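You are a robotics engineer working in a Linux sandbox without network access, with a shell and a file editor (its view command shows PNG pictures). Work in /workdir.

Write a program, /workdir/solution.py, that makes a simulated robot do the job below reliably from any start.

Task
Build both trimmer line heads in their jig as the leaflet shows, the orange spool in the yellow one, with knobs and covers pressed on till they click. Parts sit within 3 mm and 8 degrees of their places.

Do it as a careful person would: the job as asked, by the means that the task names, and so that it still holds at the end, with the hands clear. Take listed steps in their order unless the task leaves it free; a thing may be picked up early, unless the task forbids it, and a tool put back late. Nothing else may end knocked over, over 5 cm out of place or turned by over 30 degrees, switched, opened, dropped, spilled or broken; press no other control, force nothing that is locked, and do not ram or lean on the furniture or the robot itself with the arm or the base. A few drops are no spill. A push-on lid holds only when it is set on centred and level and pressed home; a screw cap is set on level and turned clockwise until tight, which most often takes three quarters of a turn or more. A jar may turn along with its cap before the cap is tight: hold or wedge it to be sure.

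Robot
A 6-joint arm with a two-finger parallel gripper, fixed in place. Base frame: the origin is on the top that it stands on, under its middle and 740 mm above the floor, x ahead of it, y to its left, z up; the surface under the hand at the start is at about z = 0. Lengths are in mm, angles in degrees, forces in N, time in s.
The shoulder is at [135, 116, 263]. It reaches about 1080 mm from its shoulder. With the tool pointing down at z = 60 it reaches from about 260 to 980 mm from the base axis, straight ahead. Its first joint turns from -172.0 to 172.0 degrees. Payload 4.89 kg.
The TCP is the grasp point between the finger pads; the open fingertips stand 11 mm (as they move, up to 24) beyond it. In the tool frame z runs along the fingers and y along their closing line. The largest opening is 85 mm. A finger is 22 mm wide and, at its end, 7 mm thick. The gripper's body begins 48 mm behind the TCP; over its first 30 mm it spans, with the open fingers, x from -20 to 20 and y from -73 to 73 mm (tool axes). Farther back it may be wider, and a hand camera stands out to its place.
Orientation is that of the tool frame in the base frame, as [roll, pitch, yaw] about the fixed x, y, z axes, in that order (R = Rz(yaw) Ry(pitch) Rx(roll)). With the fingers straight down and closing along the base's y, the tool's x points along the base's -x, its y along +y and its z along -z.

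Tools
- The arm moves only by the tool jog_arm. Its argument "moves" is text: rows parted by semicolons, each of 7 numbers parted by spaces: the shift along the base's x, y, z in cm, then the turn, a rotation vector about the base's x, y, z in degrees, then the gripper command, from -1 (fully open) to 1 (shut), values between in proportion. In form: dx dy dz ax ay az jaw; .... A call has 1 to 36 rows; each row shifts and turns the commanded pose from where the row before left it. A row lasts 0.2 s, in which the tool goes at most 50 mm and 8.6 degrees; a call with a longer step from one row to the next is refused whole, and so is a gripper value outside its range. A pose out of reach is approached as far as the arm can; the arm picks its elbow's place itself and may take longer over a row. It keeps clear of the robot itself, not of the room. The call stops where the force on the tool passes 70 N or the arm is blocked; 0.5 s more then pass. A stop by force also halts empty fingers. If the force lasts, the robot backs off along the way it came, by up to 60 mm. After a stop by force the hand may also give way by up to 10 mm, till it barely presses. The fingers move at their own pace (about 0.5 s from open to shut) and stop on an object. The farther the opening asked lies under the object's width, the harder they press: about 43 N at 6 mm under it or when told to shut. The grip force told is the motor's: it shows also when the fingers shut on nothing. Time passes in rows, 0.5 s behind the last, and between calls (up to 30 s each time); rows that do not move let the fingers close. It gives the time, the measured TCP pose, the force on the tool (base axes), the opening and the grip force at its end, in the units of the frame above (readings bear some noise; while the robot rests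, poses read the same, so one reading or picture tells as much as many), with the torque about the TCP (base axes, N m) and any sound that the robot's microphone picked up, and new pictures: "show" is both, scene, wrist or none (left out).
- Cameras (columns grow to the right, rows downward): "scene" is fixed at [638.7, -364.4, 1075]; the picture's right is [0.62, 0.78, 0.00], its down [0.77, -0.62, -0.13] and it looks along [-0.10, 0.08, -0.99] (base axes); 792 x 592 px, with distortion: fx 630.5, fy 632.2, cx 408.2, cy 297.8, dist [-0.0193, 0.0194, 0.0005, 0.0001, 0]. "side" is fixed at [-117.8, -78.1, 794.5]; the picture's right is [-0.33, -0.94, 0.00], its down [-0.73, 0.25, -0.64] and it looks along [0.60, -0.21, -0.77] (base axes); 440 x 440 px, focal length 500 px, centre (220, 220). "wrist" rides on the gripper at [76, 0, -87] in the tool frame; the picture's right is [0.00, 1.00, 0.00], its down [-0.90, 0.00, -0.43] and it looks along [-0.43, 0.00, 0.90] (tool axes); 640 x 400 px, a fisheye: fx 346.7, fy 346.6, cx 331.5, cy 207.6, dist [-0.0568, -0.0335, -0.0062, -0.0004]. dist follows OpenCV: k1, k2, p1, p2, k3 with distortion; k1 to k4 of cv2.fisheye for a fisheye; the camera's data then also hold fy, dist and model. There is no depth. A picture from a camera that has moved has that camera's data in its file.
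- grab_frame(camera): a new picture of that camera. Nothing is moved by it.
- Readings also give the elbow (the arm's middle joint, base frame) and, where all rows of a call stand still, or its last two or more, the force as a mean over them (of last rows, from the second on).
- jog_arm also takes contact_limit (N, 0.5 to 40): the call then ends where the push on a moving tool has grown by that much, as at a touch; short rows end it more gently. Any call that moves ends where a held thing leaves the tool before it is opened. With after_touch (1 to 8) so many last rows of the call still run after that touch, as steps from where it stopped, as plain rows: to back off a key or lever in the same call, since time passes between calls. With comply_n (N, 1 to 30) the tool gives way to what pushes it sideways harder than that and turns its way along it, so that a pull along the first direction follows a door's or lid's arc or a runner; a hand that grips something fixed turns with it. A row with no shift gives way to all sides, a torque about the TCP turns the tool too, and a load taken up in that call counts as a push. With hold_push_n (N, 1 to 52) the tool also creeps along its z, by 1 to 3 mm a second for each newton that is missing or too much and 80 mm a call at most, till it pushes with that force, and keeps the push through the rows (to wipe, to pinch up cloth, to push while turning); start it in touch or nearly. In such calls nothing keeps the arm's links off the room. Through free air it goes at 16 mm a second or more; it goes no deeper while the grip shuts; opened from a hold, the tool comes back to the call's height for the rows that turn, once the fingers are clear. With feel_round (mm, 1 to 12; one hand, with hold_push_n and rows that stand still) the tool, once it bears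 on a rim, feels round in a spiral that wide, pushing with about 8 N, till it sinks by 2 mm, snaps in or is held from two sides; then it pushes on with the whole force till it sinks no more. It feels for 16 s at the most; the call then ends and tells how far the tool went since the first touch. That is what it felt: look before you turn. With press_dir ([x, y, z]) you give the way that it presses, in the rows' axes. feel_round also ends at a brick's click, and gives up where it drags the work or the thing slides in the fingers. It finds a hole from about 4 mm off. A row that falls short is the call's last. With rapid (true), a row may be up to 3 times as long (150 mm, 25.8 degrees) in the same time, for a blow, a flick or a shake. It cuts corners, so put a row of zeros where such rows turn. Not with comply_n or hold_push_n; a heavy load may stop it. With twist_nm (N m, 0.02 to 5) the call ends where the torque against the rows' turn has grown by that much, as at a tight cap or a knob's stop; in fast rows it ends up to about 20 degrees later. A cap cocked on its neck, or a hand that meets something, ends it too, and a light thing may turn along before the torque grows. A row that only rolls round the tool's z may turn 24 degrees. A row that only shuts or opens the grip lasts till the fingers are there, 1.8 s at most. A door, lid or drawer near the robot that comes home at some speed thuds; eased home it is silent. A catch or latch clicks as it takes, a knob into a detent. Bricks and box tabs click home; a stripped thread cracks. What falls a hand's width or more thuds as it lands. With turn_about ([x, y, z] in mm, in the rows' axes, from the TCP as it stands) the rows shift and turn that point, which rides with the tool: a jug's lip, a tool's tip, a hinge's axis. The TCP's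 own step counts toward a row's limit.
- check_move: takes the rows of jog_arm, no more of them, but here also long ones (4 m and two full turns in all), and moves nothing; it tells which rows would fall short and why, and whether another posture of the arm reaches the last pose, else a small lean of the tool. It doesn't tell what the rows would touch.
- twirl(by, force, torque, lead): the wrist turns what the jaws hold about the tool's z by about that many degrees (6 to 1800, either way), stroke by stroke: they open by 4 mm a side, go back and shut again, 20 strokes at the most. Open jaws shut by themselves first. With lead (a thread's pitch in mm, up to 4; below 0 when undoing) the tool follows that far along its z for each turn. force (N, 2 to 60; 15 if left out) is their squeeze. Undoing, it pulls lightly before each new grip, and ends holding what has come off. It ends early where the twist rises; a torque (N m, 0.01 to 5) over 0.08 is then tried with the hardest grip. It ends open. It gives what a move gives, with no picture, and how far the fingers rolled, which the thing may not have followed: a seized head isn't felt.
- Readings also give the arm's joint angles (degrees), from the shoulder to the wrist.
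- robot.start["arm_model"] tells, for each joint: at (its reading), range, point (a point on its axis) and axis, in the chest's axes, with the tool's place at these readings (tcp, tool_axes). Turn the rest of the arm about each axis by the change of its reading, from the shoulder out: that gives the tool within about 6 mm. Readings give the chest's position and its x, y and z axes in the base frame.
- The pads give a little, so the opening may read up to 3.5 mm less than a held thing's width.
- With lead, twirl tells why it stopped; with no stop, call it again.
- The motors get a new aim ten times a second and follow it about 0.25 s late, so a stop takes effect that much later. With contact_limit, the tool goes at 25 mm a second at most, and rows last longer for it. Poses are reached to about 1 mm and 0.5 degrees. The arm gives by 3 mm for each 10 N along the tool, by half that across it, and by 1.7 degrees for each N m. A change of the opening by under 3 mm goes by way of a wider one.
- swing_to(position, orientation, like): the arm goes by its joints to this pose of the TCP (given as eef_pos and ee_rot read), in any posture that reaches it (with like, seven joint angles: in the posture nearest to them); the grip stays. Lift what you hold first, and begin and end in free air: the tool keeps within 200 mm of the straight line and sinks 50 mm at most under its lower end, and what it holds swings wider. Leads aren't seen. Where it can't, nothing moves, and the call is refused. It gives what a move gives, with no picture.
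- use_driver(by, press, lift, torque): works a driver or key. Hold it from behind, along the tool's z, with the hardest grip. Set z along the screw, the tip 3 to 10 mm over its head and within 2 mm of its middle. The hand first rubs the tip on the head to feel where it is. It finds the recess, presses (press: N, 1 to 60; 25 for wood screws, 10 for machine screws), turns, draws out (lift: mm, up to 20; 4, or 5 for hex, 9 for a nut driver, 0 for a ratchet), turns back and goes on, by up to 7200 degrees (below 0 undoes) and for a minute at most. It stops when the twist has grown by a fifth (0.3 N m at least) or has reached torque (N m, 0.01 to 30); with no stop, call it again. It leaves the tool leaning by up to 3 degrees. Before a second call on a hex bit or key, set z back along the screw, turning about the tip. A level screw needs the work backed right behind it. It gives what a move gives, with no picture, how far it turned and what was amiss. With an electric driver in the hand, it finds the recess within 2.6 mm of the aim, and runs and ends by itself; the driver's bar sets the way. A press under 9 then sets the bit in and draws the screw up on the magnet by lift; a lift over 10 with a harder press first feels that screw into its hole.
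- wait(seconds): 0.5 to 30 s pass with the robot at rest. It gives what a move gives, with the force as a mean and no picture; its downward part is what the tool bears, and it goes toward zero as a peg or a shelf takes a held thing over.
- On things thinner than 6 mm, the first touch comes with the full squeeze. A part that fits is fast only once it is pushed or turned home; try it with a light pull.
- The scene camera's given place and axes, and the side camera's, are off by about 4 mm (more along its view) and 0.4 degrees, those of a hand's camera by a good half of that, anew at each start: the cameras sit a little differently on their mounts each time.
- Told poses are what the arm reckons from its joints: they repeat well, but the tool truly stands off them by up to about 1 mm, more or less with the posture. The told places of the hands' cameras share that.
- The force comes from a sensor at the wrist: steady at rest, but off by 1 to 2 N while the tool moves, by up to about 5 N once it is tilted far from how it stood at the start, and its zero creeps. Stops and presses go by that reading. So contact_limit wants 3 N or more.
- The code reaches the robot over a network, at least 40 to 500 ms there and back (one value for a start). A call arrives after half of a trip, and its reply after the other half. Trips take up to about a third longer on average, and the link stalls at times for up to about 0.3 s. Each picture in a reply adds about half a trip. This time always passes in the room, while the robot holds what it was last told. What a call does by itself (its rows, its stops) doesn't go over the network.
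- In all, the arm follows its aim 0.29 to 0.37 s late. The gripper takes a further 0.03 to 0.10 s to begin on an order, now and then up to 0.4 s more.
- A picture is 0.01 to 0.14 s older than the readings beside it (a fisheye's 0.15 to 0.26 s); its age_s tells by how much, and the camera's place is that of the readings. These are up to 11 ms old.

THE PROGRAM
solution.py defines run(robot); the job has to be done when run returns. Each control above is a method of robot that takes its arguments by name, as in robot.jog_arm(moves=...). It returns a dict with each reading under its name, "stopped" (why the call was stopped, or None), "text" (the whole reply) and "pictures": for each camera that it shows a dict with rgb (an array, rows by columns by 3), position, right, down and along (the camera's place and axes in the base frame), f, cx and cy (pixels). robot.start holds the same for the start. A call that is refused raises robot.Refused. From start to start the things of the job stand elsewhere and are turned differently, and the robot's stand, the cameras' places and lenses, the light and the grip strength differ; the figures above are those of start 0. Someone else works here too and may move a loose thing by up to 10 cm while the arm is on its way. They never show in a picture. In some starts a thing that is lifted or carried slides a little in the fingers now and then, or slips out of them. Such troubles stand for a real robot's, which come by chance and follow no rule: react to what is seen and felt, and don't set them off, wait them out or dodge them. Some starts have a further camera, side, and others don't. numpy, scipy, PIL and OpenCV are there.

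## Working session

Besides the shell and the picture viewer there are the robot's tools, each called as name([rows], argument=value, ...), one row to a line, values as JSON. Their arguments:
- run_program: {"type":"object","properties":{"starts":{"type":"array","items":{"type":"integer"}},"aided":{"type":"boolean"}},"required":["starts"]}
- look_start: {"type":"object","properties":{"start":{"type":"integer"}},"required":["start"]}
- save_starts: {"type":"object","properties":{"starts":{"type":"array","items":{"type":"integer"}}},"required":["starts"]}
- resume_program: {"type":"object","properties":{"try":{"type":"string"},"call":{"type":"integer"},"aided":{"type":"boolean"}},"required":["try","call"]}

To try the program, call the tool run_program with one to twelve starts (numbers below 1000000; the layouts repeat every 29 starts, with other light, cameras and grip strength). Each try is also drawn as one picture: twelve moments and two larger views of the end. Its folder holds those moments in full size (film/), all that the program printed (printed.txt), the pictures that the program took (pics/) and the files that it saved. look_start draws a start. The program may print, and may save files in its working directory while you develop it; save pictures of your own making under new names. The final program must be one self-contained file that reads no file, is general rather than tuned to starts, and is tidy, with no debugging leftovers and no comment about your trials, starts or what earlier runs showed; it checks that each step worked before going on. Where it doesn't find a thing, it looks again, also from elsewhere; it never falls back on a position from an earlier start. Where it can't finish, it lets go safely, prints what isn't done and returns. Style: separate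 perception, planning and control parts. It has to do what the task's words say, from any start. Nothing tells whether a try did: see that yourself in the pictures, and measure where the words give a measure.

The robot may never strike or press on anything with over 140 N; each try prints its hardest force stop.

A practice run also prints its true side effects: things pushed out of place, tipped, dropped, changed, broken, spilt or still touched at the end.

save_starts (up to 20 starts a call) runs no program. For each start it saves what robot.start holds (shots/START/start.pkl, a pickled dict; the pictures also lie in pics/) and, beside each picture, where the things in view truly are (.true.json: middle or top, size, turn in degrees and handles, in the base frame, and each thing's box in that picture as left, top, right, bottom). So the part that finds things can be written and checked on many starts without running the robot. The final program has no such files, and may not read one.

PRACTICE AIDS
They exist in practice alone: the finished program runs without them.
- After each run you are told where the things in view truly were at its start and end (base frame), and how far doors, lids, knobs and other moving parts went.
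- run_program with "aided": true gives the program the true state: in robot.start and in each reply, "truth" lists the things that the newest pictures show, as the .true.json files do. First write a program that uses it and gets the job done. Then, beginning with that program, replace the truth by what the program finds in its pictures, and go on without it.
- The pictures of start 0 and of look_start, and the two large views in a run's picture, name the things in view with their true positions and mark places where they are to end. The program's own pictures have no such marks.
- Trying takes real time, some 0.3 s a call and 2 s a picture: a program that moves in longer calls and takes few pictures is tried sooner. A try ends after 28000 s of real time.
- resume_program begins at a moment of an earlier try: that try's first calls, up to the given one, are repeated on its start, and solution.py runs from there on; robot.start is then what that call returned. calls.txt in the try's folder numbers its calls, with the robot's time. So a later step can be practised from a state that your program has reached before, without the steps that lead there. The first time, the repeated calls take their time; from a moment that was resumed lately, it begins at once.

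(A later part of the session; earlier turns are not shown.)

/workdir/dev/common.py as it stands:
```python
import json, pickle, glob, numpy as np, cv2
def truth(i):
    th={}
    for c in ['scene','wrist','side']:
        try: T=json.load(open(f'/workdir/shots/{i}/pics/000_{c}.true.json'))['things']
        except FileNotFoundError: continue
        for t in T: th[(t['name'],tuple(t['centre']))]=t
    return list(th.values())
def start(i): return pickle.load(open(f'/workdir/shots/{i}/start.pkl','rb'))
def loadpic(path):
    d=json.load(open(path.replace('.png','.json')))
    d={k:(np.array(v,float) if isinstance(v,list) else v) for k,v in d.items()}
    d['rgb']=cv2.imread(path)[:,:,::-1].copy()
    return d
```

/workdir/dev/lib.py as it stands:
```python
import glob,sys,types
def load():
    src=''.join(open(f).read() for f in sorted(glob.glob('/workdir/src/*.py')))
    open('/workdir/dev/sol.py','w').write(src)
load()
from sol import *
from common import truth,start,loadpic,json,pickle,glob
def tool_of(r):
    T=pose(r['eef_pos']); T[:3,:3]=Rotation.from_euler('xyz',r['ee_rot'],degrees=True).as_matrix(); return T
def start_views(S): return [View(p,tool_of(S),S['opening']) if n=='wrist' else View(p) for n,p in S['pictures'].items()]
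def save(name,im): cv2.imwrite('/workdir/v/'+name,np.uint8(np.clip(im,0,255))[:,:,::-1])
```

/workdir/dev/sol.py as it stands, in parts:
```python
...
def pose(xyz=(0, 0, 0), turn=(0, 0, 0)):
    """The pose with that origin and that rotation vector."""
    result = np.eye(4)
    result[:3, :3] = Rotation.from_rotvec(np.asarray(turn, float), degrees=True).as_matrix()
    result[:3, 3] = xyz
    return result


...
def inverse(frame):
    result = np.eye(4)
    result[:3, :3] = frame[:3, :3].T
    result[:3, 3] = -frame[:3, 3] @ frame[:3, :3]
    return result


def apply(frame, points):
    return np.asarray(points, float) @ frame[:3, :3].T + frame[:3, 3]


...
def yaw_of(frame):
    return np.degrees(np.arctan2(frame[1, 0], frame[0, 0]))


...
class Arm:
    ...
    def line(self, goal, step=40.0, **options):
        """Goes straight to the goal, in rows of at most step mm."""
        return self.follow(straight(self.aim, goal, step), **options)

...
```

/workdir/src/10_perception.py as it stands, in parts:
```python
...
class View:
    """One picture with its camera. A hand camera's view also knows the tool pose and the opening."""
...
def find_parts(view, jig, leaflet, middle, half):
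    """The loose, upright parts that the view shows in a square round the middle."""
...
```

View /workdir/start0/pics/000_scene.png

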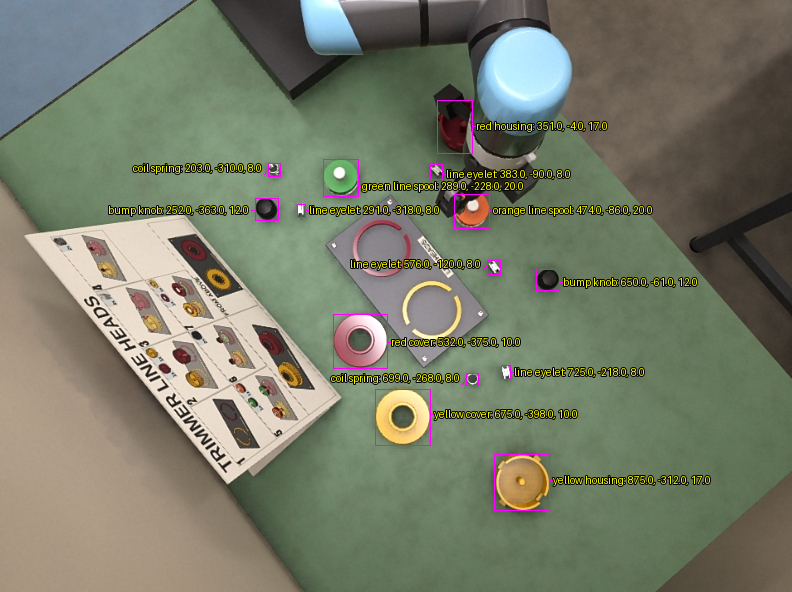

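```bash
cd /workdir; cat runs/007_start29/log.txt | cut -c1-260 | tail -60; ls runs/007_start29; python3 -c "
import sys; sys.path.insert(0,'dev')
from common import *
for t in truth(0): print(t)
S=start(0); print(S.keys()); print(S['arm_model']); print({k:(v if k!='rgb' else 0) for k,v in S['pictures']['wrist'].items()})
"
```

```text
press 297.6 aim [ 568.5 -249.4   71.2] pos [569.2, -249.5, 81.8] [-179.9, -0.1, 179.9] F [-4.8, 2.3, 24.2] o 0.0 25.0 {}
  foot z 51.471474183561746
press 298.7 aim [ 568.5 -249.4   69.7] pos [569.2, -249.6, 81.8] [-179.9, -0.1, 179.9] F [-5.9, 2.9, 29.3] o 0.0 25.0 {}
  foot z 51.471474183561746
press 299.8 aim [ 568.5 -249.4   68.2] pos [569.3, -249.6, 81.8] [-179.9, -0.1, 179.8] F [-6.6, 3.5, 32.1] o 0.0 24.9 {}
  foot z 51.471474183561746
press 300.9 aim [ 568.5 -249.4   66.7] pos [569.2, -249.7, 81.7] [-179.9, 0.1, 179.8] F [-4.8, 4.5, 36.2] o 0.0 24.9 {}
  foot z 51.37147418356175
press 302.0 aim [ 568.5 -249.4   65.2] pos [569.5, -249.8, 81.7] [-179.9, -0.1, 179.8] F [-7.2, 4.5, 39.3] o 0.0 24.8 {}
  foot z 51.37147418356175
press 303.1 aim [ 568.5 -249.4   63.7] pos [569.4, -249.9, 81.7] [-179.9, 0.0, 179.8] F [-6.5, 5.8, 43.7] o 0.0 24.8 {}
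  foot z 51.37147418356175
open 305.3 aim [ 568.5 -249.4   63.7] pos [569.3, -249.9, 81.9] [-179.9, 0.0, 179.8] F [0.5, 0.0, 0.2] o 40.0 0.0 {}
 pic 36 after []
===== yellow cover
 go 311.5 aim [ 675.  -397.2  130. ] pos [674.9, -397.5, 130.2] [-180.0, -0.1, 179.8] F [-0.3, 0.4, 0.2] o 62.2 0.1 {}
 settle 318.1 aim [ 675.  -397.4   50.4] pos [675.0, -397.4, 50.4] [179.8, 0.0, -179.9] F [-0.1, 0.9, -0.1] o 62.2 0.0 {}
 pic 37 hover [('yellow cover', [675.0, -398.0, 10.0], -80.0, 0, [0.0, 19.0])]
down 321.5 aim [ 675.  -397.2   29.3] pos [675.4, -397.6, 29.2] [179.8, 0.0, -179.9] F [0.5, 0.6, 0.6] o 62.2 0.1 {}
shut 323.5 aim [ 675.  -397.2   29.3] pos [675.3, -397.5, 29.3] [179.8, 0.0, -179.9] F [0.4, -0.4, 0.0] o 47.4 34.4 {}
 pic 38 shut [('yellow cover', [675.0, -397.0, 10.0], -79.0, 0, [0.0, 19.0])]
 pic 39 lifted [('yellow cover', [675.0, -397.0, 50.0], -79.0, 0, [40.0, 59.0])]
 go 330.2 aim [ 568.4 -249.   130. ] pos [568.8, -249.4, 130.0] [179.8, 0.0, -179.9] F [0.6, 0.0, -0.1] o 47.4 34.4 {}
 settle 336.4 aim [ 568.2 -249.1  105.4] pos [568.2, -249.1, 105.4] [179.8, -0.1, -179.9] F [0.0, 0.1, -0.3] o 46.2 33.1 {}
 pic 40 over [('yellow cover', [568.0, -249.0, 86.0], -75.0, 0, [76.0, 96.0])]
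insert 340.2 aim [ 568.1 -249.3   87.6] pos [568.1, -249.3, 87.6] [-179.7, 0.1, -179.9] F [-0.5, 0.0, -0.3] o 46.2 32.9 {'stopped': "stopped in row 9: the force on the tool changed by as much as was asked; the commanded pose now lies on the row's line, as far 
  foot z 58.285716178363266
 pic 41 in [('yellow cover', [568.0, -250.0, 68.0], -75.0, 2, [57.0, 80.0])]
press 342.6 aim [ 568.1 -249.3   86.1] pos [568.4, -249.6, 87.0] [-179.7, -0.1, -179.9] F [-0.2, 0.1, 2.6] o 46.2 32.6 {}
  foot z 57.68571617836327
press 343.7 aim [ 568.1 -249.3   84.6] pos [568.2, -249.1, 86.7] [-179.6, -0.3, -179.8] F [-0.5, -1.4, 4.0] o 46.2 33.2 {}
  foot z 57.385716178363275
press 344.8 aim [ 568.1 -249.3   83.1] pos [568.1, -249.4, 86.4] [-179.6, -0.5, -179.9] F [-0.9, 0.6, 6.5] o 46.2 32.5 {}
  foot z 57.08571617836328
press 345.9 aim [ 568.1 -249.3   81.6] pos [568.0, -249.8, 86.0] [-179.6, -0.6, -180.0] F [-1.6, 0.7, 9.5] o 46.2 32.7 {}
  foot z 56.68571617836327
press 347.0 aim [ 568.1 -249.3   80.1] pos [568.4, -249.9, 85.0] [-179.6, -0.7, 180.0] F [-1.6, 1.1, 11.2] o 46.2 32.8 {}
  foot z 55.68571617836327
press 348.1 aim [ 568.1 -249.3   78.6] pos [568.3, -249.8, 83.8] [-179.5, -0.8, -179.9] F [-2.4, -0.1, 11.7] o 46.2 33.0 {}
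  foot z 54.48571617836327
press 349.2 aim [ 568.1 -249.3   77.1] pos [568.2, -249.3, 81.3] [-179.6, -0.5, -179.9] F [0.2, 1.0, 9.8] o 46.2 32.7 {}
  foot z 51.98571617836327
press 350.4 aim [ 568.1 -249.3   75.6] pos [568.6, -249.7, 81.1] [-179.6, -0.7, -180.0] F [-0.6, 1.6, 12.1] o 46.2 33.0 {}
  foot z 51.785716178363266
press 351.5 aim [ 568.1 -249.3   74.1] pos [569.0, -249.4, 80.4] [-179.5, -0.7, -179.9] F [-0.9, -0.3, 12.9] o 46.2 33.1 {}
  foot z 51.08571617836328
press 352.6 aim [ 568.1 -249.3   72.6] pos [569.5, -249.6, 79.9] [-179.5, -0.7, -179.9] F [-0.7, -0.5, 15.5] o 46.2 33.3 {}
  foot z 50.58571617836328
press 353.7 aim [ 568.1 -249.3   71.1] pos [569.4, -249.6, 79.9] [-179.5, -0.6, -179.9] F [0.6, 0.4, 18.7] o 46.2 32.7 {}
  foot z 50.58571617836328
press 354.8 aim [ 568.1 -249.3   69.6] pos [569.7, -249.8, 79.7] [-179.5, -0.6, -180.0] F [0.9, 1.9, 22.7] o 46.2 33.1 {}
  foot z 50.385716178363275
open 357.0 aim [ 568.1 -249.3   69.6] pos [570.2, -249.5, 80.6] [-179.5, -0.7, -180.0] F [-0.4, -0.1, 0.2] o 55.5 0.1 {}
 pic 42 after [('yellow cover', [571.0, -250.0, 58.0], -76.0, 12, [38.0, 78.0])]
 go 361.1 aim [ 568.4 -249.   130. ] pos [567.8, -248.7, 130.3] [179.8, -0.1, -180.0] F [0.1, 0.0, -0.4] o 55.5 0.0 {}
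 settle 367.4 aim [ 569.1 -248.9   99.8] pos [569.1, -248.9, 99.8] [179.8, -0.1, -180.0] F [0.6, 0.2, 0.4] o 55.5 0.0 {}
 pic 43 end []
 go 371.7 aim [ 568.4 -249.   130. ] pos [568.5, -248.9, 129.6] [-179.8, 0.5, 100.1] F [0.1, 0.4, -0.1] o 55.5 0.0 {}
 settle 377.9 aim [ 568.3 -248.9  100.3] pos [568.3, -248.9, 100.3] [-179.9, 0.2, 100.1] F [0.0, 0.5, 0.4] o 55.5 0.0 {}
 pic 44 end []
calls.txt
film
film.png
log.txt
pics
printed.txt
solution.py
{'name': 'line eyelet', 'centre': [576.0, -120.0, 8.0], 'size': [11.0, 20.0, 16.0], 'yaw': 86.0, 'tilt': 0, 'foot_top_z': [0.0, 17.0], 'box': [126, 206, 134, 219]}
{'name': 'line eyelet', 'centre': [725.0, -218.0, 8.0], 'size': [11.0, 20.0, 16.0], 'yaw': -117.0, 'tilt': 0, 'foot_top_z': [0.0, 17.0], 'box': [154, 150, 161, 161]}
{'name': 'yellow housing', 'centre': [875.0, -312.0, 17.0], 'size': [84.0, 98.0, 34.0], 'yaw': -168.0, 'tilt': 0, 'foot_top_z': [0.0, 34.0], 'box': [160, 90, 197, 121]}
{'name': 'coil spring', 'centre': [699.0, -268.0, 8.0], 'size': [19.0, 18.0, 16.0], 'yaw': 117.0, 'tilt': 0, 'foot_top_z': [0.0, 16.0], 'box': [178, 153, 186, 163]}
{'name': 'orange line spool', 'centre': [474.0, -86.0, 20.0], 'size': [59.0, 59.0, 40.0], 'yaw': -105.0, 'tilt': 0, 'foot_top_z': [0.0, 40.0], 'box': [108, 239, 140, 270]}
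{'name': 'line eyelet', 'centre': [383.0, -90.0, 8.0], 'size': [11.0, 20.0, 16.0], 'yaw': 94.0, 'tilt': 0, 'foot_top_z': [0.0, 17.0], 'box': [132, 285, 142, 300]}
{'name': 'line eyelet', 'centre': [291.0, -318.0, 8.0], 'size': [11.0, 20.0, 16.0], 'yaw': 54.0, 'tilt': 0, 'foot_top_z': [0.0, 17.0], 'box': [267, 291, 276, 306]}
{'name': 'red housing', 'centre': [351.0, -4.0, 17.0], 'size': [84.0, 98.0, 34.0], 'yaw': -67.0, 'tilt': 0, 'foot_top_z': [0.0, 34.0], 'box': [65, 293, 118, 345]}
{'name': 'coil spring', 'centre': [203.0, -310.0, 8.0], 'size': [19.0, 18.0, 16.0], 'yaw': -123.0, 'tilt': 0, 'foot_top_z': [0.0, 16.0], 'box': [281, 335, 293, 349]}
{'name': 'green line spool', 'centre': [289.0, -228.0, 20.0], 'size': [59.0, 59.0, 40.0], 'yaw': 178.0, 'tilt': 0, 'foot_top_z': [0.0, 40.0], 'box': [208, 295, 242, 331]}
{'name': 'bump knob', 'centre': [650.0, -61.0, 12.0], 'size': [35.0, 35.0, 24.0], 'yaw': -64.0, 'tilt': 0, 'foot_top_z': [0.0, 24.0], 'box': [87, 186, 105, 203]}
{'name': 'yellow cover', 'centre': [675.0, -398.0, 10.0], 'size': [91.0, 91.0, 19.0], 'yaw': -80.0, 'tilt': 0, 'foot_top_z': [0.0, 19.0], 'box': [219, 139, 258, 168]}
{'name': 'bump knob', 'centre': [252.0, -363.0, 12.0], 'size': [35.0, 35.0, 24.0], 'yaw': -90.0, 'tilt': 0, 'foot_top_z': [0.0, 24.0], 'box': [293, 298, 313, 320]}
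{'name': 'red cover', 'centre': [532.0, -375.0, 10.0], 'size': [91.0, 91.0, 19.0], 'yaw': -50.0, 'tilt': 0, 'foot_top_z': [0.0, 19.0], 'box': [231, 183, 273, 216]}
dict_keys(['stopped', 'text', 'clock', 'eef_pos', 'ee_rot', 'force', 'ft_torque', 'opening', 'grasp_force', 'joint angles', 'elbow', 'chest position', 'chest axes', 'pictures', 'arm_model'])
{'at': [-32.75, -2.89, 0.0, 115.81, 112.89, 89.98, -32.81], 'range': [[-170.0, 170.0], [-95.0, 112.0], [0.0, 0.0], [2.0, 164.0], [-66.0, 273.0], [-170.0, 170.0], [-175.0, 175.0]], 'point': [[60.0, 0.0, 0.0], [134.7, 116.1, 0.0], [134.7, 116.1, 0.0], [45.8, 17.5, 424.5], [349.4, -177.9, 271.8], [418.1, -71.0, 271.8], [502.2, -125.1, 171.7]], 'axis': [[0.0, 0.0, 1.0], [0.541, 0.841, 0.0], [0.0, 0.0, 0.0], [0.541, 0.841, 0.0], [-0.541, -0.841, 0.0], [-0.841, 0.541, 0.0006], [-0.0004, 0.0006, -1.0]], 'slides': [False, False, False, False, False, False, False], 'tcp': [502.2, -125.0, 29.7], 'tool_axes': [[-1.0, -0.0011, 0.0004], [-0.0011, 1.0, 0.0006], [-0.0004, 0.0006, -1.0]]}
{'position': array([ 426.2, -125.8,  379.2]), 'right': array([-0.0024,  1.    , -0.    ]), 'down': array([0.9024, 0.0023, 0.4309]), 'along': array([ 0.4309,  0.0011, -0.9024]), 'f': 346.7, 'cx': 331.5, 'cy': 207.6, 'fy': 346.6, 'dist': array([-0.0568, -0.0335, -0.0062, -0.0004]), 'model': 'fisheye', 'age_s': 0.225, 'rgb': 0}
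```

```bash
cd /workdir/dev; cat > t2.py <<'EOF'
from lib import *
import time,sys
J=pickle.load(open('jigs.pkl','rb'))
NAME={'line eyelet':('eyelet',''),'coil spring':('spring',''),'bump knob':('knob','')}
def kc(n):
    if n in NAME: return NAME[n]
    w=n.split(); return (w[-1],w[0])
def alltruth(i):
    T={}
    for k in (i,i+29,i-29):
        if 0<=k<40:
            for t in truth(k):
                if t['size'][0]<200: T[(t['name'],tuple(t['centre']))]=t
    return list(T.values())
if __name__=='__main__':
  cam=sys.argv[1]; rng=range(int(sys.argv[2]),int(sys.argv[3]))
  for i in rng:
    S=start(i)
    if cam not in S['pictures']: continue
    p=S['pictures'][cam]; v=View(p,tool_of(S),S['opening']) if cam=='wrist' else View(p)
    j,L=J[i]; t=time.time()
    P=find_parts(v,j,L,j[:3,3],600); dt=time.time()-t
    seen=[t for t in json.load(open(f'/workdir/shots/{i}/pics/000_{cam}.true.json'))['things'] if t['size'][0]<200]
    T=alltruth(i); out=[]; used=set(); sc=[]
    for q in P:
        d=[np.hypot(*(q.pose[:2,3]-t['centre'][:2])) for t in T]; k=int(np.argmin(d))
        if d[k]<25 and kc(T[k]['name'])==(q.kind.name,q.colour): used.add(tuple(T[k]['centre'])); sc.append(q.score)
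        else: out.append('FALSE %s %.2f at %s (%s %.0f)'%(q,q.score,q.pose[:2,3].round(),T[k]['name'],d[k]))
    miss=[t['name'].split()[-1]+str([int(c) for c in t['centre'][:2]]) for t in seen if tuple(t['centre']) not in used]
    print(i,'%.1fs'%dt,len(sc),'min %.2f'%min(sc+[9]),'MISS',miss,out,flush=True)
EOF
python3 t2.py scene 0 20 > a.txt & python3 t2.py scene 20 40 > b.txt; wait; cat a.txt b.txt | cut -c1-330
```

```text
0 2.6s 5 min 0.61 MISS ['eyelet[576, -120]', 'eyelet[725, -218]', 'spring[699, -268]', 'spool[474, -86]', 'eyelet[383, -90]', 'eyelet[291, -318]', 'housing[351, -4]', 'spring[203, -310]', 'knob[650, -61]', 'knob[252, -363]'] ['FALSE yellow housing 0.43 at [140.  13.] (red housing 212)']
1 2.2s 10 min 0.72 MISS ['eyelet[851, -398]', 'spring[722, -403]', 'spring[369, -258]', 'cover[516, -120]'] ['FALSE knob 0.50 at [ 482. -208.] (yellow cover 94)']
2 1.9s 11 min 0.71 MISS ['spring[877, -205]', 'eyelet[366, -213]', 'spring[320, -269]'] ['FALSE knob 0.62 at [581.   8.] (yellow housing 208)', 'FALSE knob 0.44 at [591.  47.] (yellow housing 248)', 'FALSE eyelet 0.47 at [ 142. -737.] (red cover 290)']
3 1.6s 10 min 0.69 MISS ['eyelet[642, -182]', 'spring[822, -321]', 'eyelet[249, -191]', 'spring[218, -301]'] []
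4 2.7s 12 min 0.69 MISS ['housing[324, -181]', 'spring[356, -487]', 'spring[172, -685]'] ['FALSE knob 0.44 at [ 508. -198.] (bump knob 56)']
5 2.4s 8 min 0.69 MISS ['eyelet[760, -120]', 'eyelet[656, -66]', 'spring[907, -136]', 'eyelet[337, -324]', 'eyelet[276, -262]', 'spring[449, -326]', 'knob[824, -376]'] []
6 2.6s 13 min 0.44 MISS ['eyelet[181, -518]', 'spring[274, -306]'] ['FALSE knob 0.57 at [ -85. -594.] (line eyelet 277)', 'FALSE knob 0.50 at [-125. -420.] (red housing 278)', 'FALSE knob 0.60 at [ -91. -413.] (red housing 245)', 'FALSE knob 0.64 at [ -70. -590.] (line eyelet 261)', 'FALSE spring 0.58 at [ 177. -529.] (line eyel
7 1.5s 11 min 0.70 MISS ['spring[316, -347]', 'eyelet[55, -595]', 'spring[414, -740]'] ['FALSE knob 0.43 at [ -99. -605.] (line eyelet 155)']
8 2.9s 8 min 0.71 MISS ['eyelet[623, 22]', 'eyelet[682, -379]', 'spring[804, -326]', 'eyelet[179, -269]', 'eyelet[194, -421]', 'spring[177, -333]', 'knob[682, -303]'] ['FALSE knob 0.54 at [  32. -352.] (coil spring 147)', 'FALSE knob 0.62 at [ 181. -276.] (line eyelet 7)', 'FALSE knob 0.54 at [ 138. -289.] (line eyelet 45)', 'FA
9 3.1s 10 min 0.65 MISS ['housing[351, -48]', 'spring[461, -127]', 'eyelet[427, -567]', 'spring[181, -594]', 'knob[210, -178]'] ['FALSE eyelet 0.47 at [ 524. -532.] (bump knob 94)']
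10 3.0s 8 min 0.67 MISS ['eyelet[420, 103]', 'eyelet[604, 135]', 'spring[472, 84]', 'eyelet[360, -244]', 'eyelet[697, -256]', 'spring[791, -297]'] ['FALSE knob 0.59 at [487. 114.] (coil spring 34)', 'FALSE spring 0.42 at [ 810. -172.] (coil spring 126)', 'FALSE spring 0.42 at [ 773. -130.] (red cover 110)', 'FALSE spring 0.42 at
11 2.1s 6 min 0.74 MISS ['eyelet[320, -143]', 'eyelet[170, -384]', 'spring[339, -234]', 'eyelet[275, -794]', 'eyelet[264, -629]', 'housing[133, -557]', 'spring[312, -703]', 'knob[435, -273]'] []
12 3.1s 12 min 0.62 MISS ['spring[473, -176]', 'spring[456, -732]'] ['FALSE eyelet 0.51 at [ 441. -729.] (coil spring 15)', 'FALSE eyelet 0.46 at [ 528. -520.] (line eyelet 170)']
13 2.5s 11 min 0.68 MISS ['eyelet[538, -134]', 'spring[762, -324]', 'spring[320, -131]'] ['FALSE orange spool 0.58 at [389.  38.] (red housing 134)', 'FALSE orange spool 0.50 at [527. -46.] (line eyelet 89)']
14 2.1s 9 min 0.67 MISS ['spring[724, -329]', 'eyelet[345, -288]', 'eyelet[385, -331]', 'spring[240, -227]', 'knob[324, -546]'] []
15 2.2s 9 min 0.74 MISS ['spring[544, -374]', 'eyelet[251, -313]', 'eyelet[299, -412]', 'spring[448, -110]', 'knob[211, -368]'] ['FALSE orange spool 0.45 at [ 250. -181.] (red housing 125)']
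16 2.1s 13 min 0.54 MISS ['spring[348, -380]'] ['FALSE knob 0.50 at [ 180. -483.] (line eyelet 65)']
17 3.0s 9 min 0.51 MISS ['eyelet[782, -86]', 'spring[836, -70]', 'eyelet[290, -291]', 'eyelet[271, -546]', 'spring[314, -387]'] ['FALSE knob 0.46 at [1001. -414.] (bump knob 78)', 'FALSE knob 0.55 at [ 952. -557.] (line eyelet 165)', 'FALSE knob 0.64 at [ 931. -545.] (line eyelet 141)']
18 2.6s 12 min 0.64 MISS ['spring[280, -786]', 'spring[-143, -300]'] []
19 2.4s 11 min 0.47 MISS ['spring[720, -353]', 'spool[282, -429]', 'cover[438, -421]'] ['FALSE eyelet 0.44 at [ 379. -351.] (red cover 92)']
20 2.5s 12 min 0.51 MISS ['spring[807, -310]', 'spring[253, -121]'] ['FALSE eyelet 0.43 at [ 258. -121.] (coil spring 5)', 'FALSE eyelet 0.48 at [ 805. -300.] (coil spring 10)']
21 2.5s 12 min 0.60 MISS ['spring[937, -282]', 'spring[323, -310]'] ['FALSE knob 0.44 at [1131.  123.] (bump knob 326)', 'FALSE knob 0.51 at [  40. -548.] (line eyelet 261)']
22 2.2s 10 min 0.65 MISS ['spring[728, -223]', 'eyelet[320, -329]', 'spring[176, -458]', 'knob[363, -411]'] ['FALSE knob 0.44 at [ 354. -297.] (line eyelet 47)']
23 2.6s 9 min 0.73 MISS ['eyelet[480, -140]', 'eyelet[834, -201]', 'spring[663, -76]', 'eyelet[307, -325]', 'eyelet[175, -278]', 'spring[285, -231]'] ['FALSE spring 0.47 at [ 768. -490.] (orange line spool 122)', 'FALSE spring 0.42 at [ 504. -480.] (bump knob 76)', 'FALSE spring 0.44 at [ 427. -477.] (red cover 100)', 'FALSE spr
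24 2.9s 11 min 0.59 MISS ['spring[821, -157]', 'housing[585, -141]', 'spring[422, -175]'] ['FALSE knob 0.49 at [ 312. -555.] (green line spool 76)', 'FALSE knob 0.44 at [635. 120.] (bump knob 209)', 'FALSE spring 0.53 at [ 305. -594.] (green line spool 78)', 'FALSE eyelet 0.53 at [600. -98.] (red housing 46)']
25 2.4s 10 min 0.56 MISS ['eyelet[437, 16]', 'eyelet[371, -139]', 'spring[492, -337]', 'spring[263, -768]'] ['FALSE knob 0.56 at [702.  54.] (yellow cover 262)']
26 2.5s 8 min 0.74 MISS ['eyelet[724, -146]', 'eyelet[821, -328]', 'spring[833, -124]', 'eyelet[361, -352]', 'eyelet[361, -425]', 'spring[320, -234]'] ['FALSE knob 0.55 at [ -34. -626.] (bump knob 333)', 'FALSE knob 0.45 at [109.  64.] (red housing 263)', 'FALSE knob 0.65 at [   8. -599.] (bump knob 284)', 'FALSE knob 0.63 at [ 
27 2.4s 10 min 0.67 MISS ['spring[861, -220]', 'spring[208, -384]', 'knob[747, -96]', 'knob[154, -308]'] ['FALSE yellow housing 0.43 at [ 121. -501.] (coil spring 146)']
28 1.9s 11 min 0.58 MISS ['spring[504, -387]', 'housing[505, -129]', 'spring[238, -178]'] ['FALSE orange spool 0.43 at [728. -33.] (yellow housing 175)']
29 2.7s 13 min 0.59 MISS ['eyelet[576, -121]', 'eyelet[725, -219]', 'spring[699, -269]', 'spool[474, -87]', 'spring[203, -310]', 'knob[650, -62]'] ['FALSE knob 0.46 at [ 173. -365.] (coil spring 63)']
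30 1.8s 8 min 0.76 MISS ['eyelet[851, -398]', 'eyelet[605, -443]', 'spring[722, -403]', 'eyelet[162, -350]', 'eyelet[346, -352]', 'spring[369, -258]'] ['FALSE knob 0.45 at [ -18. -618.] (bump knob 284)']
31 2.5s 12 min 0.69 MISS ['spring[877, -205]', 'spring[320, -269]'] ['FALSE knob 0.58 at [615.  51.] (yellow housing 262)', 'FALSE eyelet 0.42 at [ 797. -690.] (orange line spool 278)']
32 2.4s 11 min 0.62 MISS ['spring[822, -321]', 'spring[218, -301]', 'spool[466, -144]'] ['FALSE knob 0.43 at [ 448. -518.] (red cover 84)', 'FALSE spring 0.69 at [ 474. -143.] (green line spool 8)']
33 2.3s 7 min 0.59 MISS ['eyelet[125, -586]', 'eyelet[31, -475]', 'spring[356, -487]', 'eyelet[232, -683]', 'eyelet[254, -736]', 'spring[172, -685]', 'spool[135, -791]'] []
34 2.6s 11 min 0.50 MISS ['spring[907, -136]', 'eyelet[276, -261]', 'spring[450, -326]', 'knob[825, -376]'] []
35 2.3s 10 min 0.45 MISS ['eyelet[802, -472]', 'spring[656, -391]', 'eyelet[181, -518]', 'spring[274, -306]'] ['FALSE spring 0.43 at [ 643. -509.] (bump knob 68)']
36 2.1s 9 min 0.64 MISS ['eyelet[346, -288]', 'eyelet[260, -331]', 'spring[316, -347]', 'eyelet[55, -595]', 'spring[414, -740]'] ['FALSE yellow housing 0.46 at [ -63. -424.] (yellow housing 128)']
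37 2.1s 12 min 0.52 MISS ['spring[804, -326]', 'spool[886, -178]', 'spring[177, -333]'] ['FALSE knob 0.51 at [  64. -433.] (line eyelet 130)', 'FALSE knob 0.45 at [  70. -553.] (line eyelet 181)', 'FALSE eyelet 0.45 at [ 185. -323.] (coil spring 13)']
38 2.5s 11 min 0.44 MISS ['eyelet[160, -352]', 'housing[351, -48]', 'spring[461, -127]', 'spring[181, -594]'] ['FALSE yellow housing 0.52 at [343. -84.] (yellow housing 37)', 'FALSE knob 0.61 at [583.  17.] (coil spring 188)', 'FALSE knob 0.43 at [ 581. -149.] (coil spring 122)', 'FALSE eyelet 0.43 at [ 419. -505.] (orange line 
39 2.6s 7 min 0.63 MISS ['eyelet[420, 103]', 'eyelet[604, 135]', 'spring[472, 84]', 'spool[378, 50]', 'eyelet[360, -244]', 'eyelet[697, -256]', 'spring[791, -297]'] ['FALSE orange spool 0.57 at [395.   9.] (orange line spool 45)']
```

```bash
cd /workdir/dev; cat > t3.py <<'EOF'
from t2 import *
im=np.full((560,1300,3),255,np.uint8)
def px(p): return (int(650+p[0]),int(230-p[1]*1.0+0))
col={'housing':(255,0,0),'cover':(255,150,0),'spool':(0,160,0),'knob':(0,0,0),'eyelet':(0,0,255),'spring':(200,0,200)}
A=[]
for i in range(29):
    j,L=J[i]
    q=inverse(j)@L
    cv2.line(im,px(apply(q,[-210,0,0])),px(apply(q,[210,0,0])),(180,180,180),1)
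    cv2.drawMarker(im,px(apply(inverse(j),[60,0,0])*0.5),(120,120,120))
    for t in alltruth(i):
        p=apply(inverse(j),t['centre']); A.append(p); cv2.circle(im,px(p),3,col[kc(t['name'])[0]],-1)
    print(i,j[:2,3].round(),round(yaw_of(j)),'base in jig',apply(inverse(j),[60,0,0])[:2].round(),end=' | ')
cv2.rectangle(im,px((-132,71)),px((132,-71)),(0,0,0),1)
A=np.array(A); print(A.min(0),A.max(0))
save('a.png',im)
EOF
python3 t3.py
```

```text
0 [ 500. -252.] 0 base in jig [-440.  252.] | 1 [ 555. -304.] 0 base in jig [-494.  306.] | 2 [ 554. -299.] 0 base in jig [-493.  300.] | 3 [ 548. -299.] 0 base in jig [-487.  300.] | 4 [ 258. -504.] 90 base in jig [504. 197.] | 5 [ 514. -197.] 0 base in jig [-453.  198.] | 6 [ 448. -309.] 0 base in jig [-388.  309.] | 7 [ 245. -499.] 90 base in jig [500. 181.] | 8 [ 499. -244.] -1 base in jig [-441.  239.] | 9 [ 301. -451.] 90 base in jig [451. 241.] | 10 [ 525. -182.] 134 base in jig [456. 205.] | 11 [ 299. -443.] 90 base in jig [443. 240.] | 12 [ 299. -448.] 90 base in jig [447. 240.] | 13 [ 547. -299.] 0 base in jig [-488.  298.] | 14 [ 551. -297.] 0 base in jig [-490.  298.] | 15 [ 503. -253.] 0 base in jig [-444.  253.] | 16 [ 551. -308.] 0 base in jig [-492.  307.] | 17 [ 556. -307.] 0 base in jig [-497.  306.] | 18 [ 206. -576.] -45 base in jig [-510.  305.] | 19 [ 548. -307.] 0 base in jig [-487.  309.] | 20 [ 547. -303.] 0 base in jig [-487.  303.] | 21 [ 547. -302.] 0 base in jig [-488.  300.] | 22 [ 546. -309.] 0 base in jig [-486.  309.] | 23 [ 563. -265.] 0 base in jig [-502.  266.] | 24 [ 553. -301.] 0 base in jig [-493.  300.] | 25 [ 297. -351.] 90 base in jig [351. 238.] | 26 [ 546. -301.] 0 base in jig [-486.  302.] | 27 [ 544. -300.] 0 base in jig [-486.  297.] | 28 [ 500. -297.] 0 base in jig [-441.  295.]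 | [-441.86831611 -296.44452617    7.99101944] [418.03459419 267.6537048   20.01005044]
```

View /workdir/v/a.png

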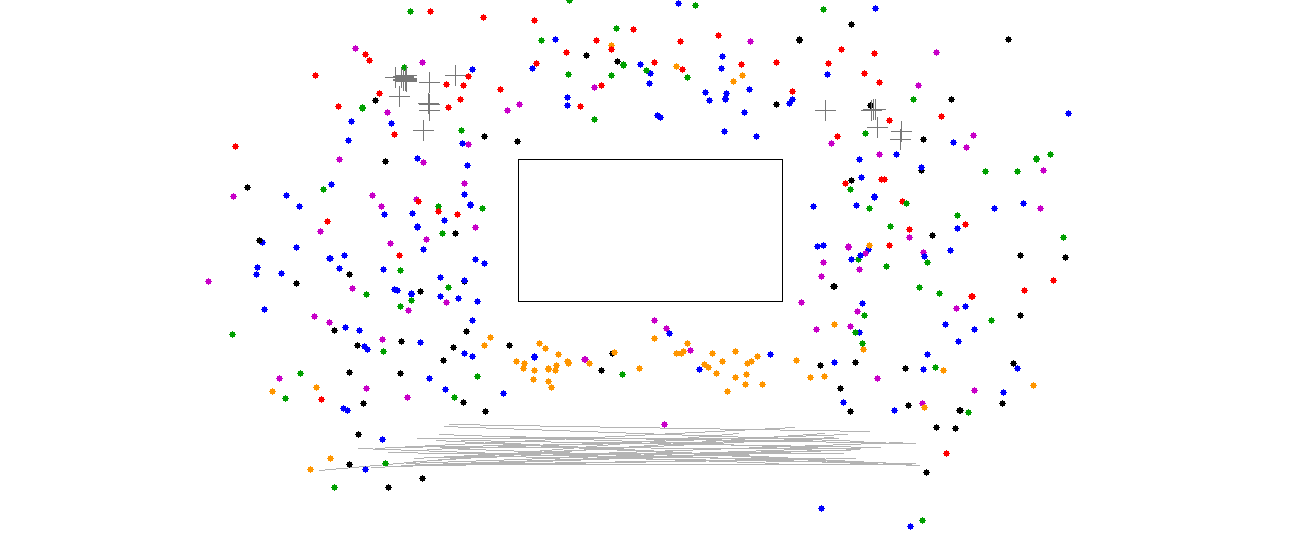

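```bash
cd /workdir/dev; python3 - <<'EOF'
from lib import *
R=[]
for i in range(40):
    S=start(i); R.append([*S['chest position'],S['chest axes'][0][1],*S['arm_model']['point'][0],*S['eef_pos'],S['ee_rot'][2]%360])
R=np.array(R); print(R.min(0),R.max(0))
import json
print(sorted(set((tuple(np.round(start(i)['eef_pos'],-1)),round(start(i)['ee_rot'][2])%360) for i in range(29))))
print([ (i,[round(f) for t in truth(i) if 'eyelet' in t['name'] for f in t['foot_top_z']][:2]) for i in range(0,40,5)])
EOF
grep -n "would fall short\|in reach" -r /workdir/runs/00[89]*/log.txt /workdir/runs/00[3-6]*/printed.txt | cut -c1-420 | head -6; grep -n "twirl\|stopped" /workdir/runs/007_start29/log.txt | cut -c1-600 | head -3
```

```text
[-3.000e-01 -2.000e-01  2.629e+02 -4.000e-04  6.000e+01  0.000e+00
  0.000e+00 -2.281e+02 -7.703e+02  2.188e+02  1.799e+02] [2.000e-01 1.000e-01 2.632e+02 4.000e-04 6.000e+01 0.000e+00 0.000e+00
 6.244e+02 1.215e+02 3.475e+02 1.802e+02]
[((np.float64(-90.0), np.float64(-770.0), np.float64(300.0)), 180), ((np.float64(-40.0), np.float64(-540.0), np.float64(340.0)), 180), ((np.float64(20.0), np.float64(-560.0), np.float64(350.0)), 180), ((np.float64(40.0), np.float64(-620.0), np.float64(260.0)), 180), ((np.float64(140.0), np.float64(-500.0), np.float64(300.0)), 180), ((np.float64(170.0), np.float64(-480.0), np.float64(250.0)), 180), ((np.float64(250.0), np.float64(-410.0), np.float64(280.0)), 180), ((np.float64(270.0), np.float64(-410.0), np.float64(320.0)), 180), ((np.float64(290.0), np.float64(-500.0), np.float64(300.0)), 180), ((np.float64(370.0), np.float64(-320.0), np.float64(270.0)), 180), ((np.float64(380.0), np.float64(-430.0), np.float64(320.0)), 180), ((np.float64(390.0), np.float64(-300.0), np.float64(240.0)), 180), ((np.float64(420.0), np.float64(120.0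), np.float64(260.0)), 180), ((np.float64(440.0), np.float64(-350.0), np.float64(290.0)), 180), ((np.float64(460.0), np.float64(-150.0), np.float64(330.0)), 180), ((np.float64(470.0), np.float64(-280.0), np.float64(290.0)), 180), ((np.float64(500.0), np.float64(-360.0), np.float64(340.0)), 180), ((np.float64(500.0), np.float64(-270.0), np.float64(280.0)), 180), ((np.float64(500.0), np.float64(-120.0), np.float64(290.0)), 180), ((np.float64(510.0), np.float64(-330.0), np.float64(240.0)), 180), ((np.float64(510.0), np.float64(-260.0), np.float64(310.0)), 180), ((np.float64(520.0), np.float64(-260.0), np.float64(250.0)), 180), ((np.float64(520.0), np.float64(-180.0), np.float64(330.0)), 180), ((np.float64(540.0), np.float64(-150.0), np.float64(340.0)), 180), ((np.float64(550.0), np.float64(-270.0), np.float64(320.0)), 180), ((np.float64(590.0), np.float64(40.0), np.float64(240.0)), 180), ((np.float64(620.0), np.float64(-130.0), np.float64(330.0)), 180), ((np.float64(620.0), np.float64(-100.0), np.float64(320.0)), 180), ((np.float64(620.0), np.float64(-0.0), np.float64(280.0)), 180)]
[(0, [0, 17]), (5, [0, 17]), (10, [0, 17]), (15, [0, 17]), (20, [0, 17]), (25, [0, 17]), (30, [0, 17]), (35, [0, 17])]
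5:touch 85 20.8 aim [ 620.3 -160.2   20.7] pos [620.3, -160.2, 20.7] [-179.9, 0.0, -180.0] F [0.3, -0.3, 1.0] o 85.1 0.0 {'stopped': "stopped in row 11: the force on the tool changed by as much as was asked; the commanded pose now lies on the row's line, as far along as the tool got", 'stopped in row 11': "the force on the tool changed by as much as was asked; the commanded pose now lies on the row's line, as far along as the tool got"}
18:stopped in row 11: the force on the tool changed by as much as was asked; the commanded pose now lies on the row's line, as far along as the tool got
20:touch 50 30.3 aim [ 620.2 -159.9   34.3] pos [620.2, -159.9, 34.3] [-179.9, 0.0, -180.0] F [0.0, 0.9, 1.8] o 50.0 0.0 {'stopped': "stopped in row 6: the force on the tool changed by as much as was asked; the commanded pose now lies on the row's line, as far along as the tool got", 'stopped in row 6': "the force on the tool changed by as much as was asked; the commanded pose now lies on the row's line, as far along as the tool got"}
```

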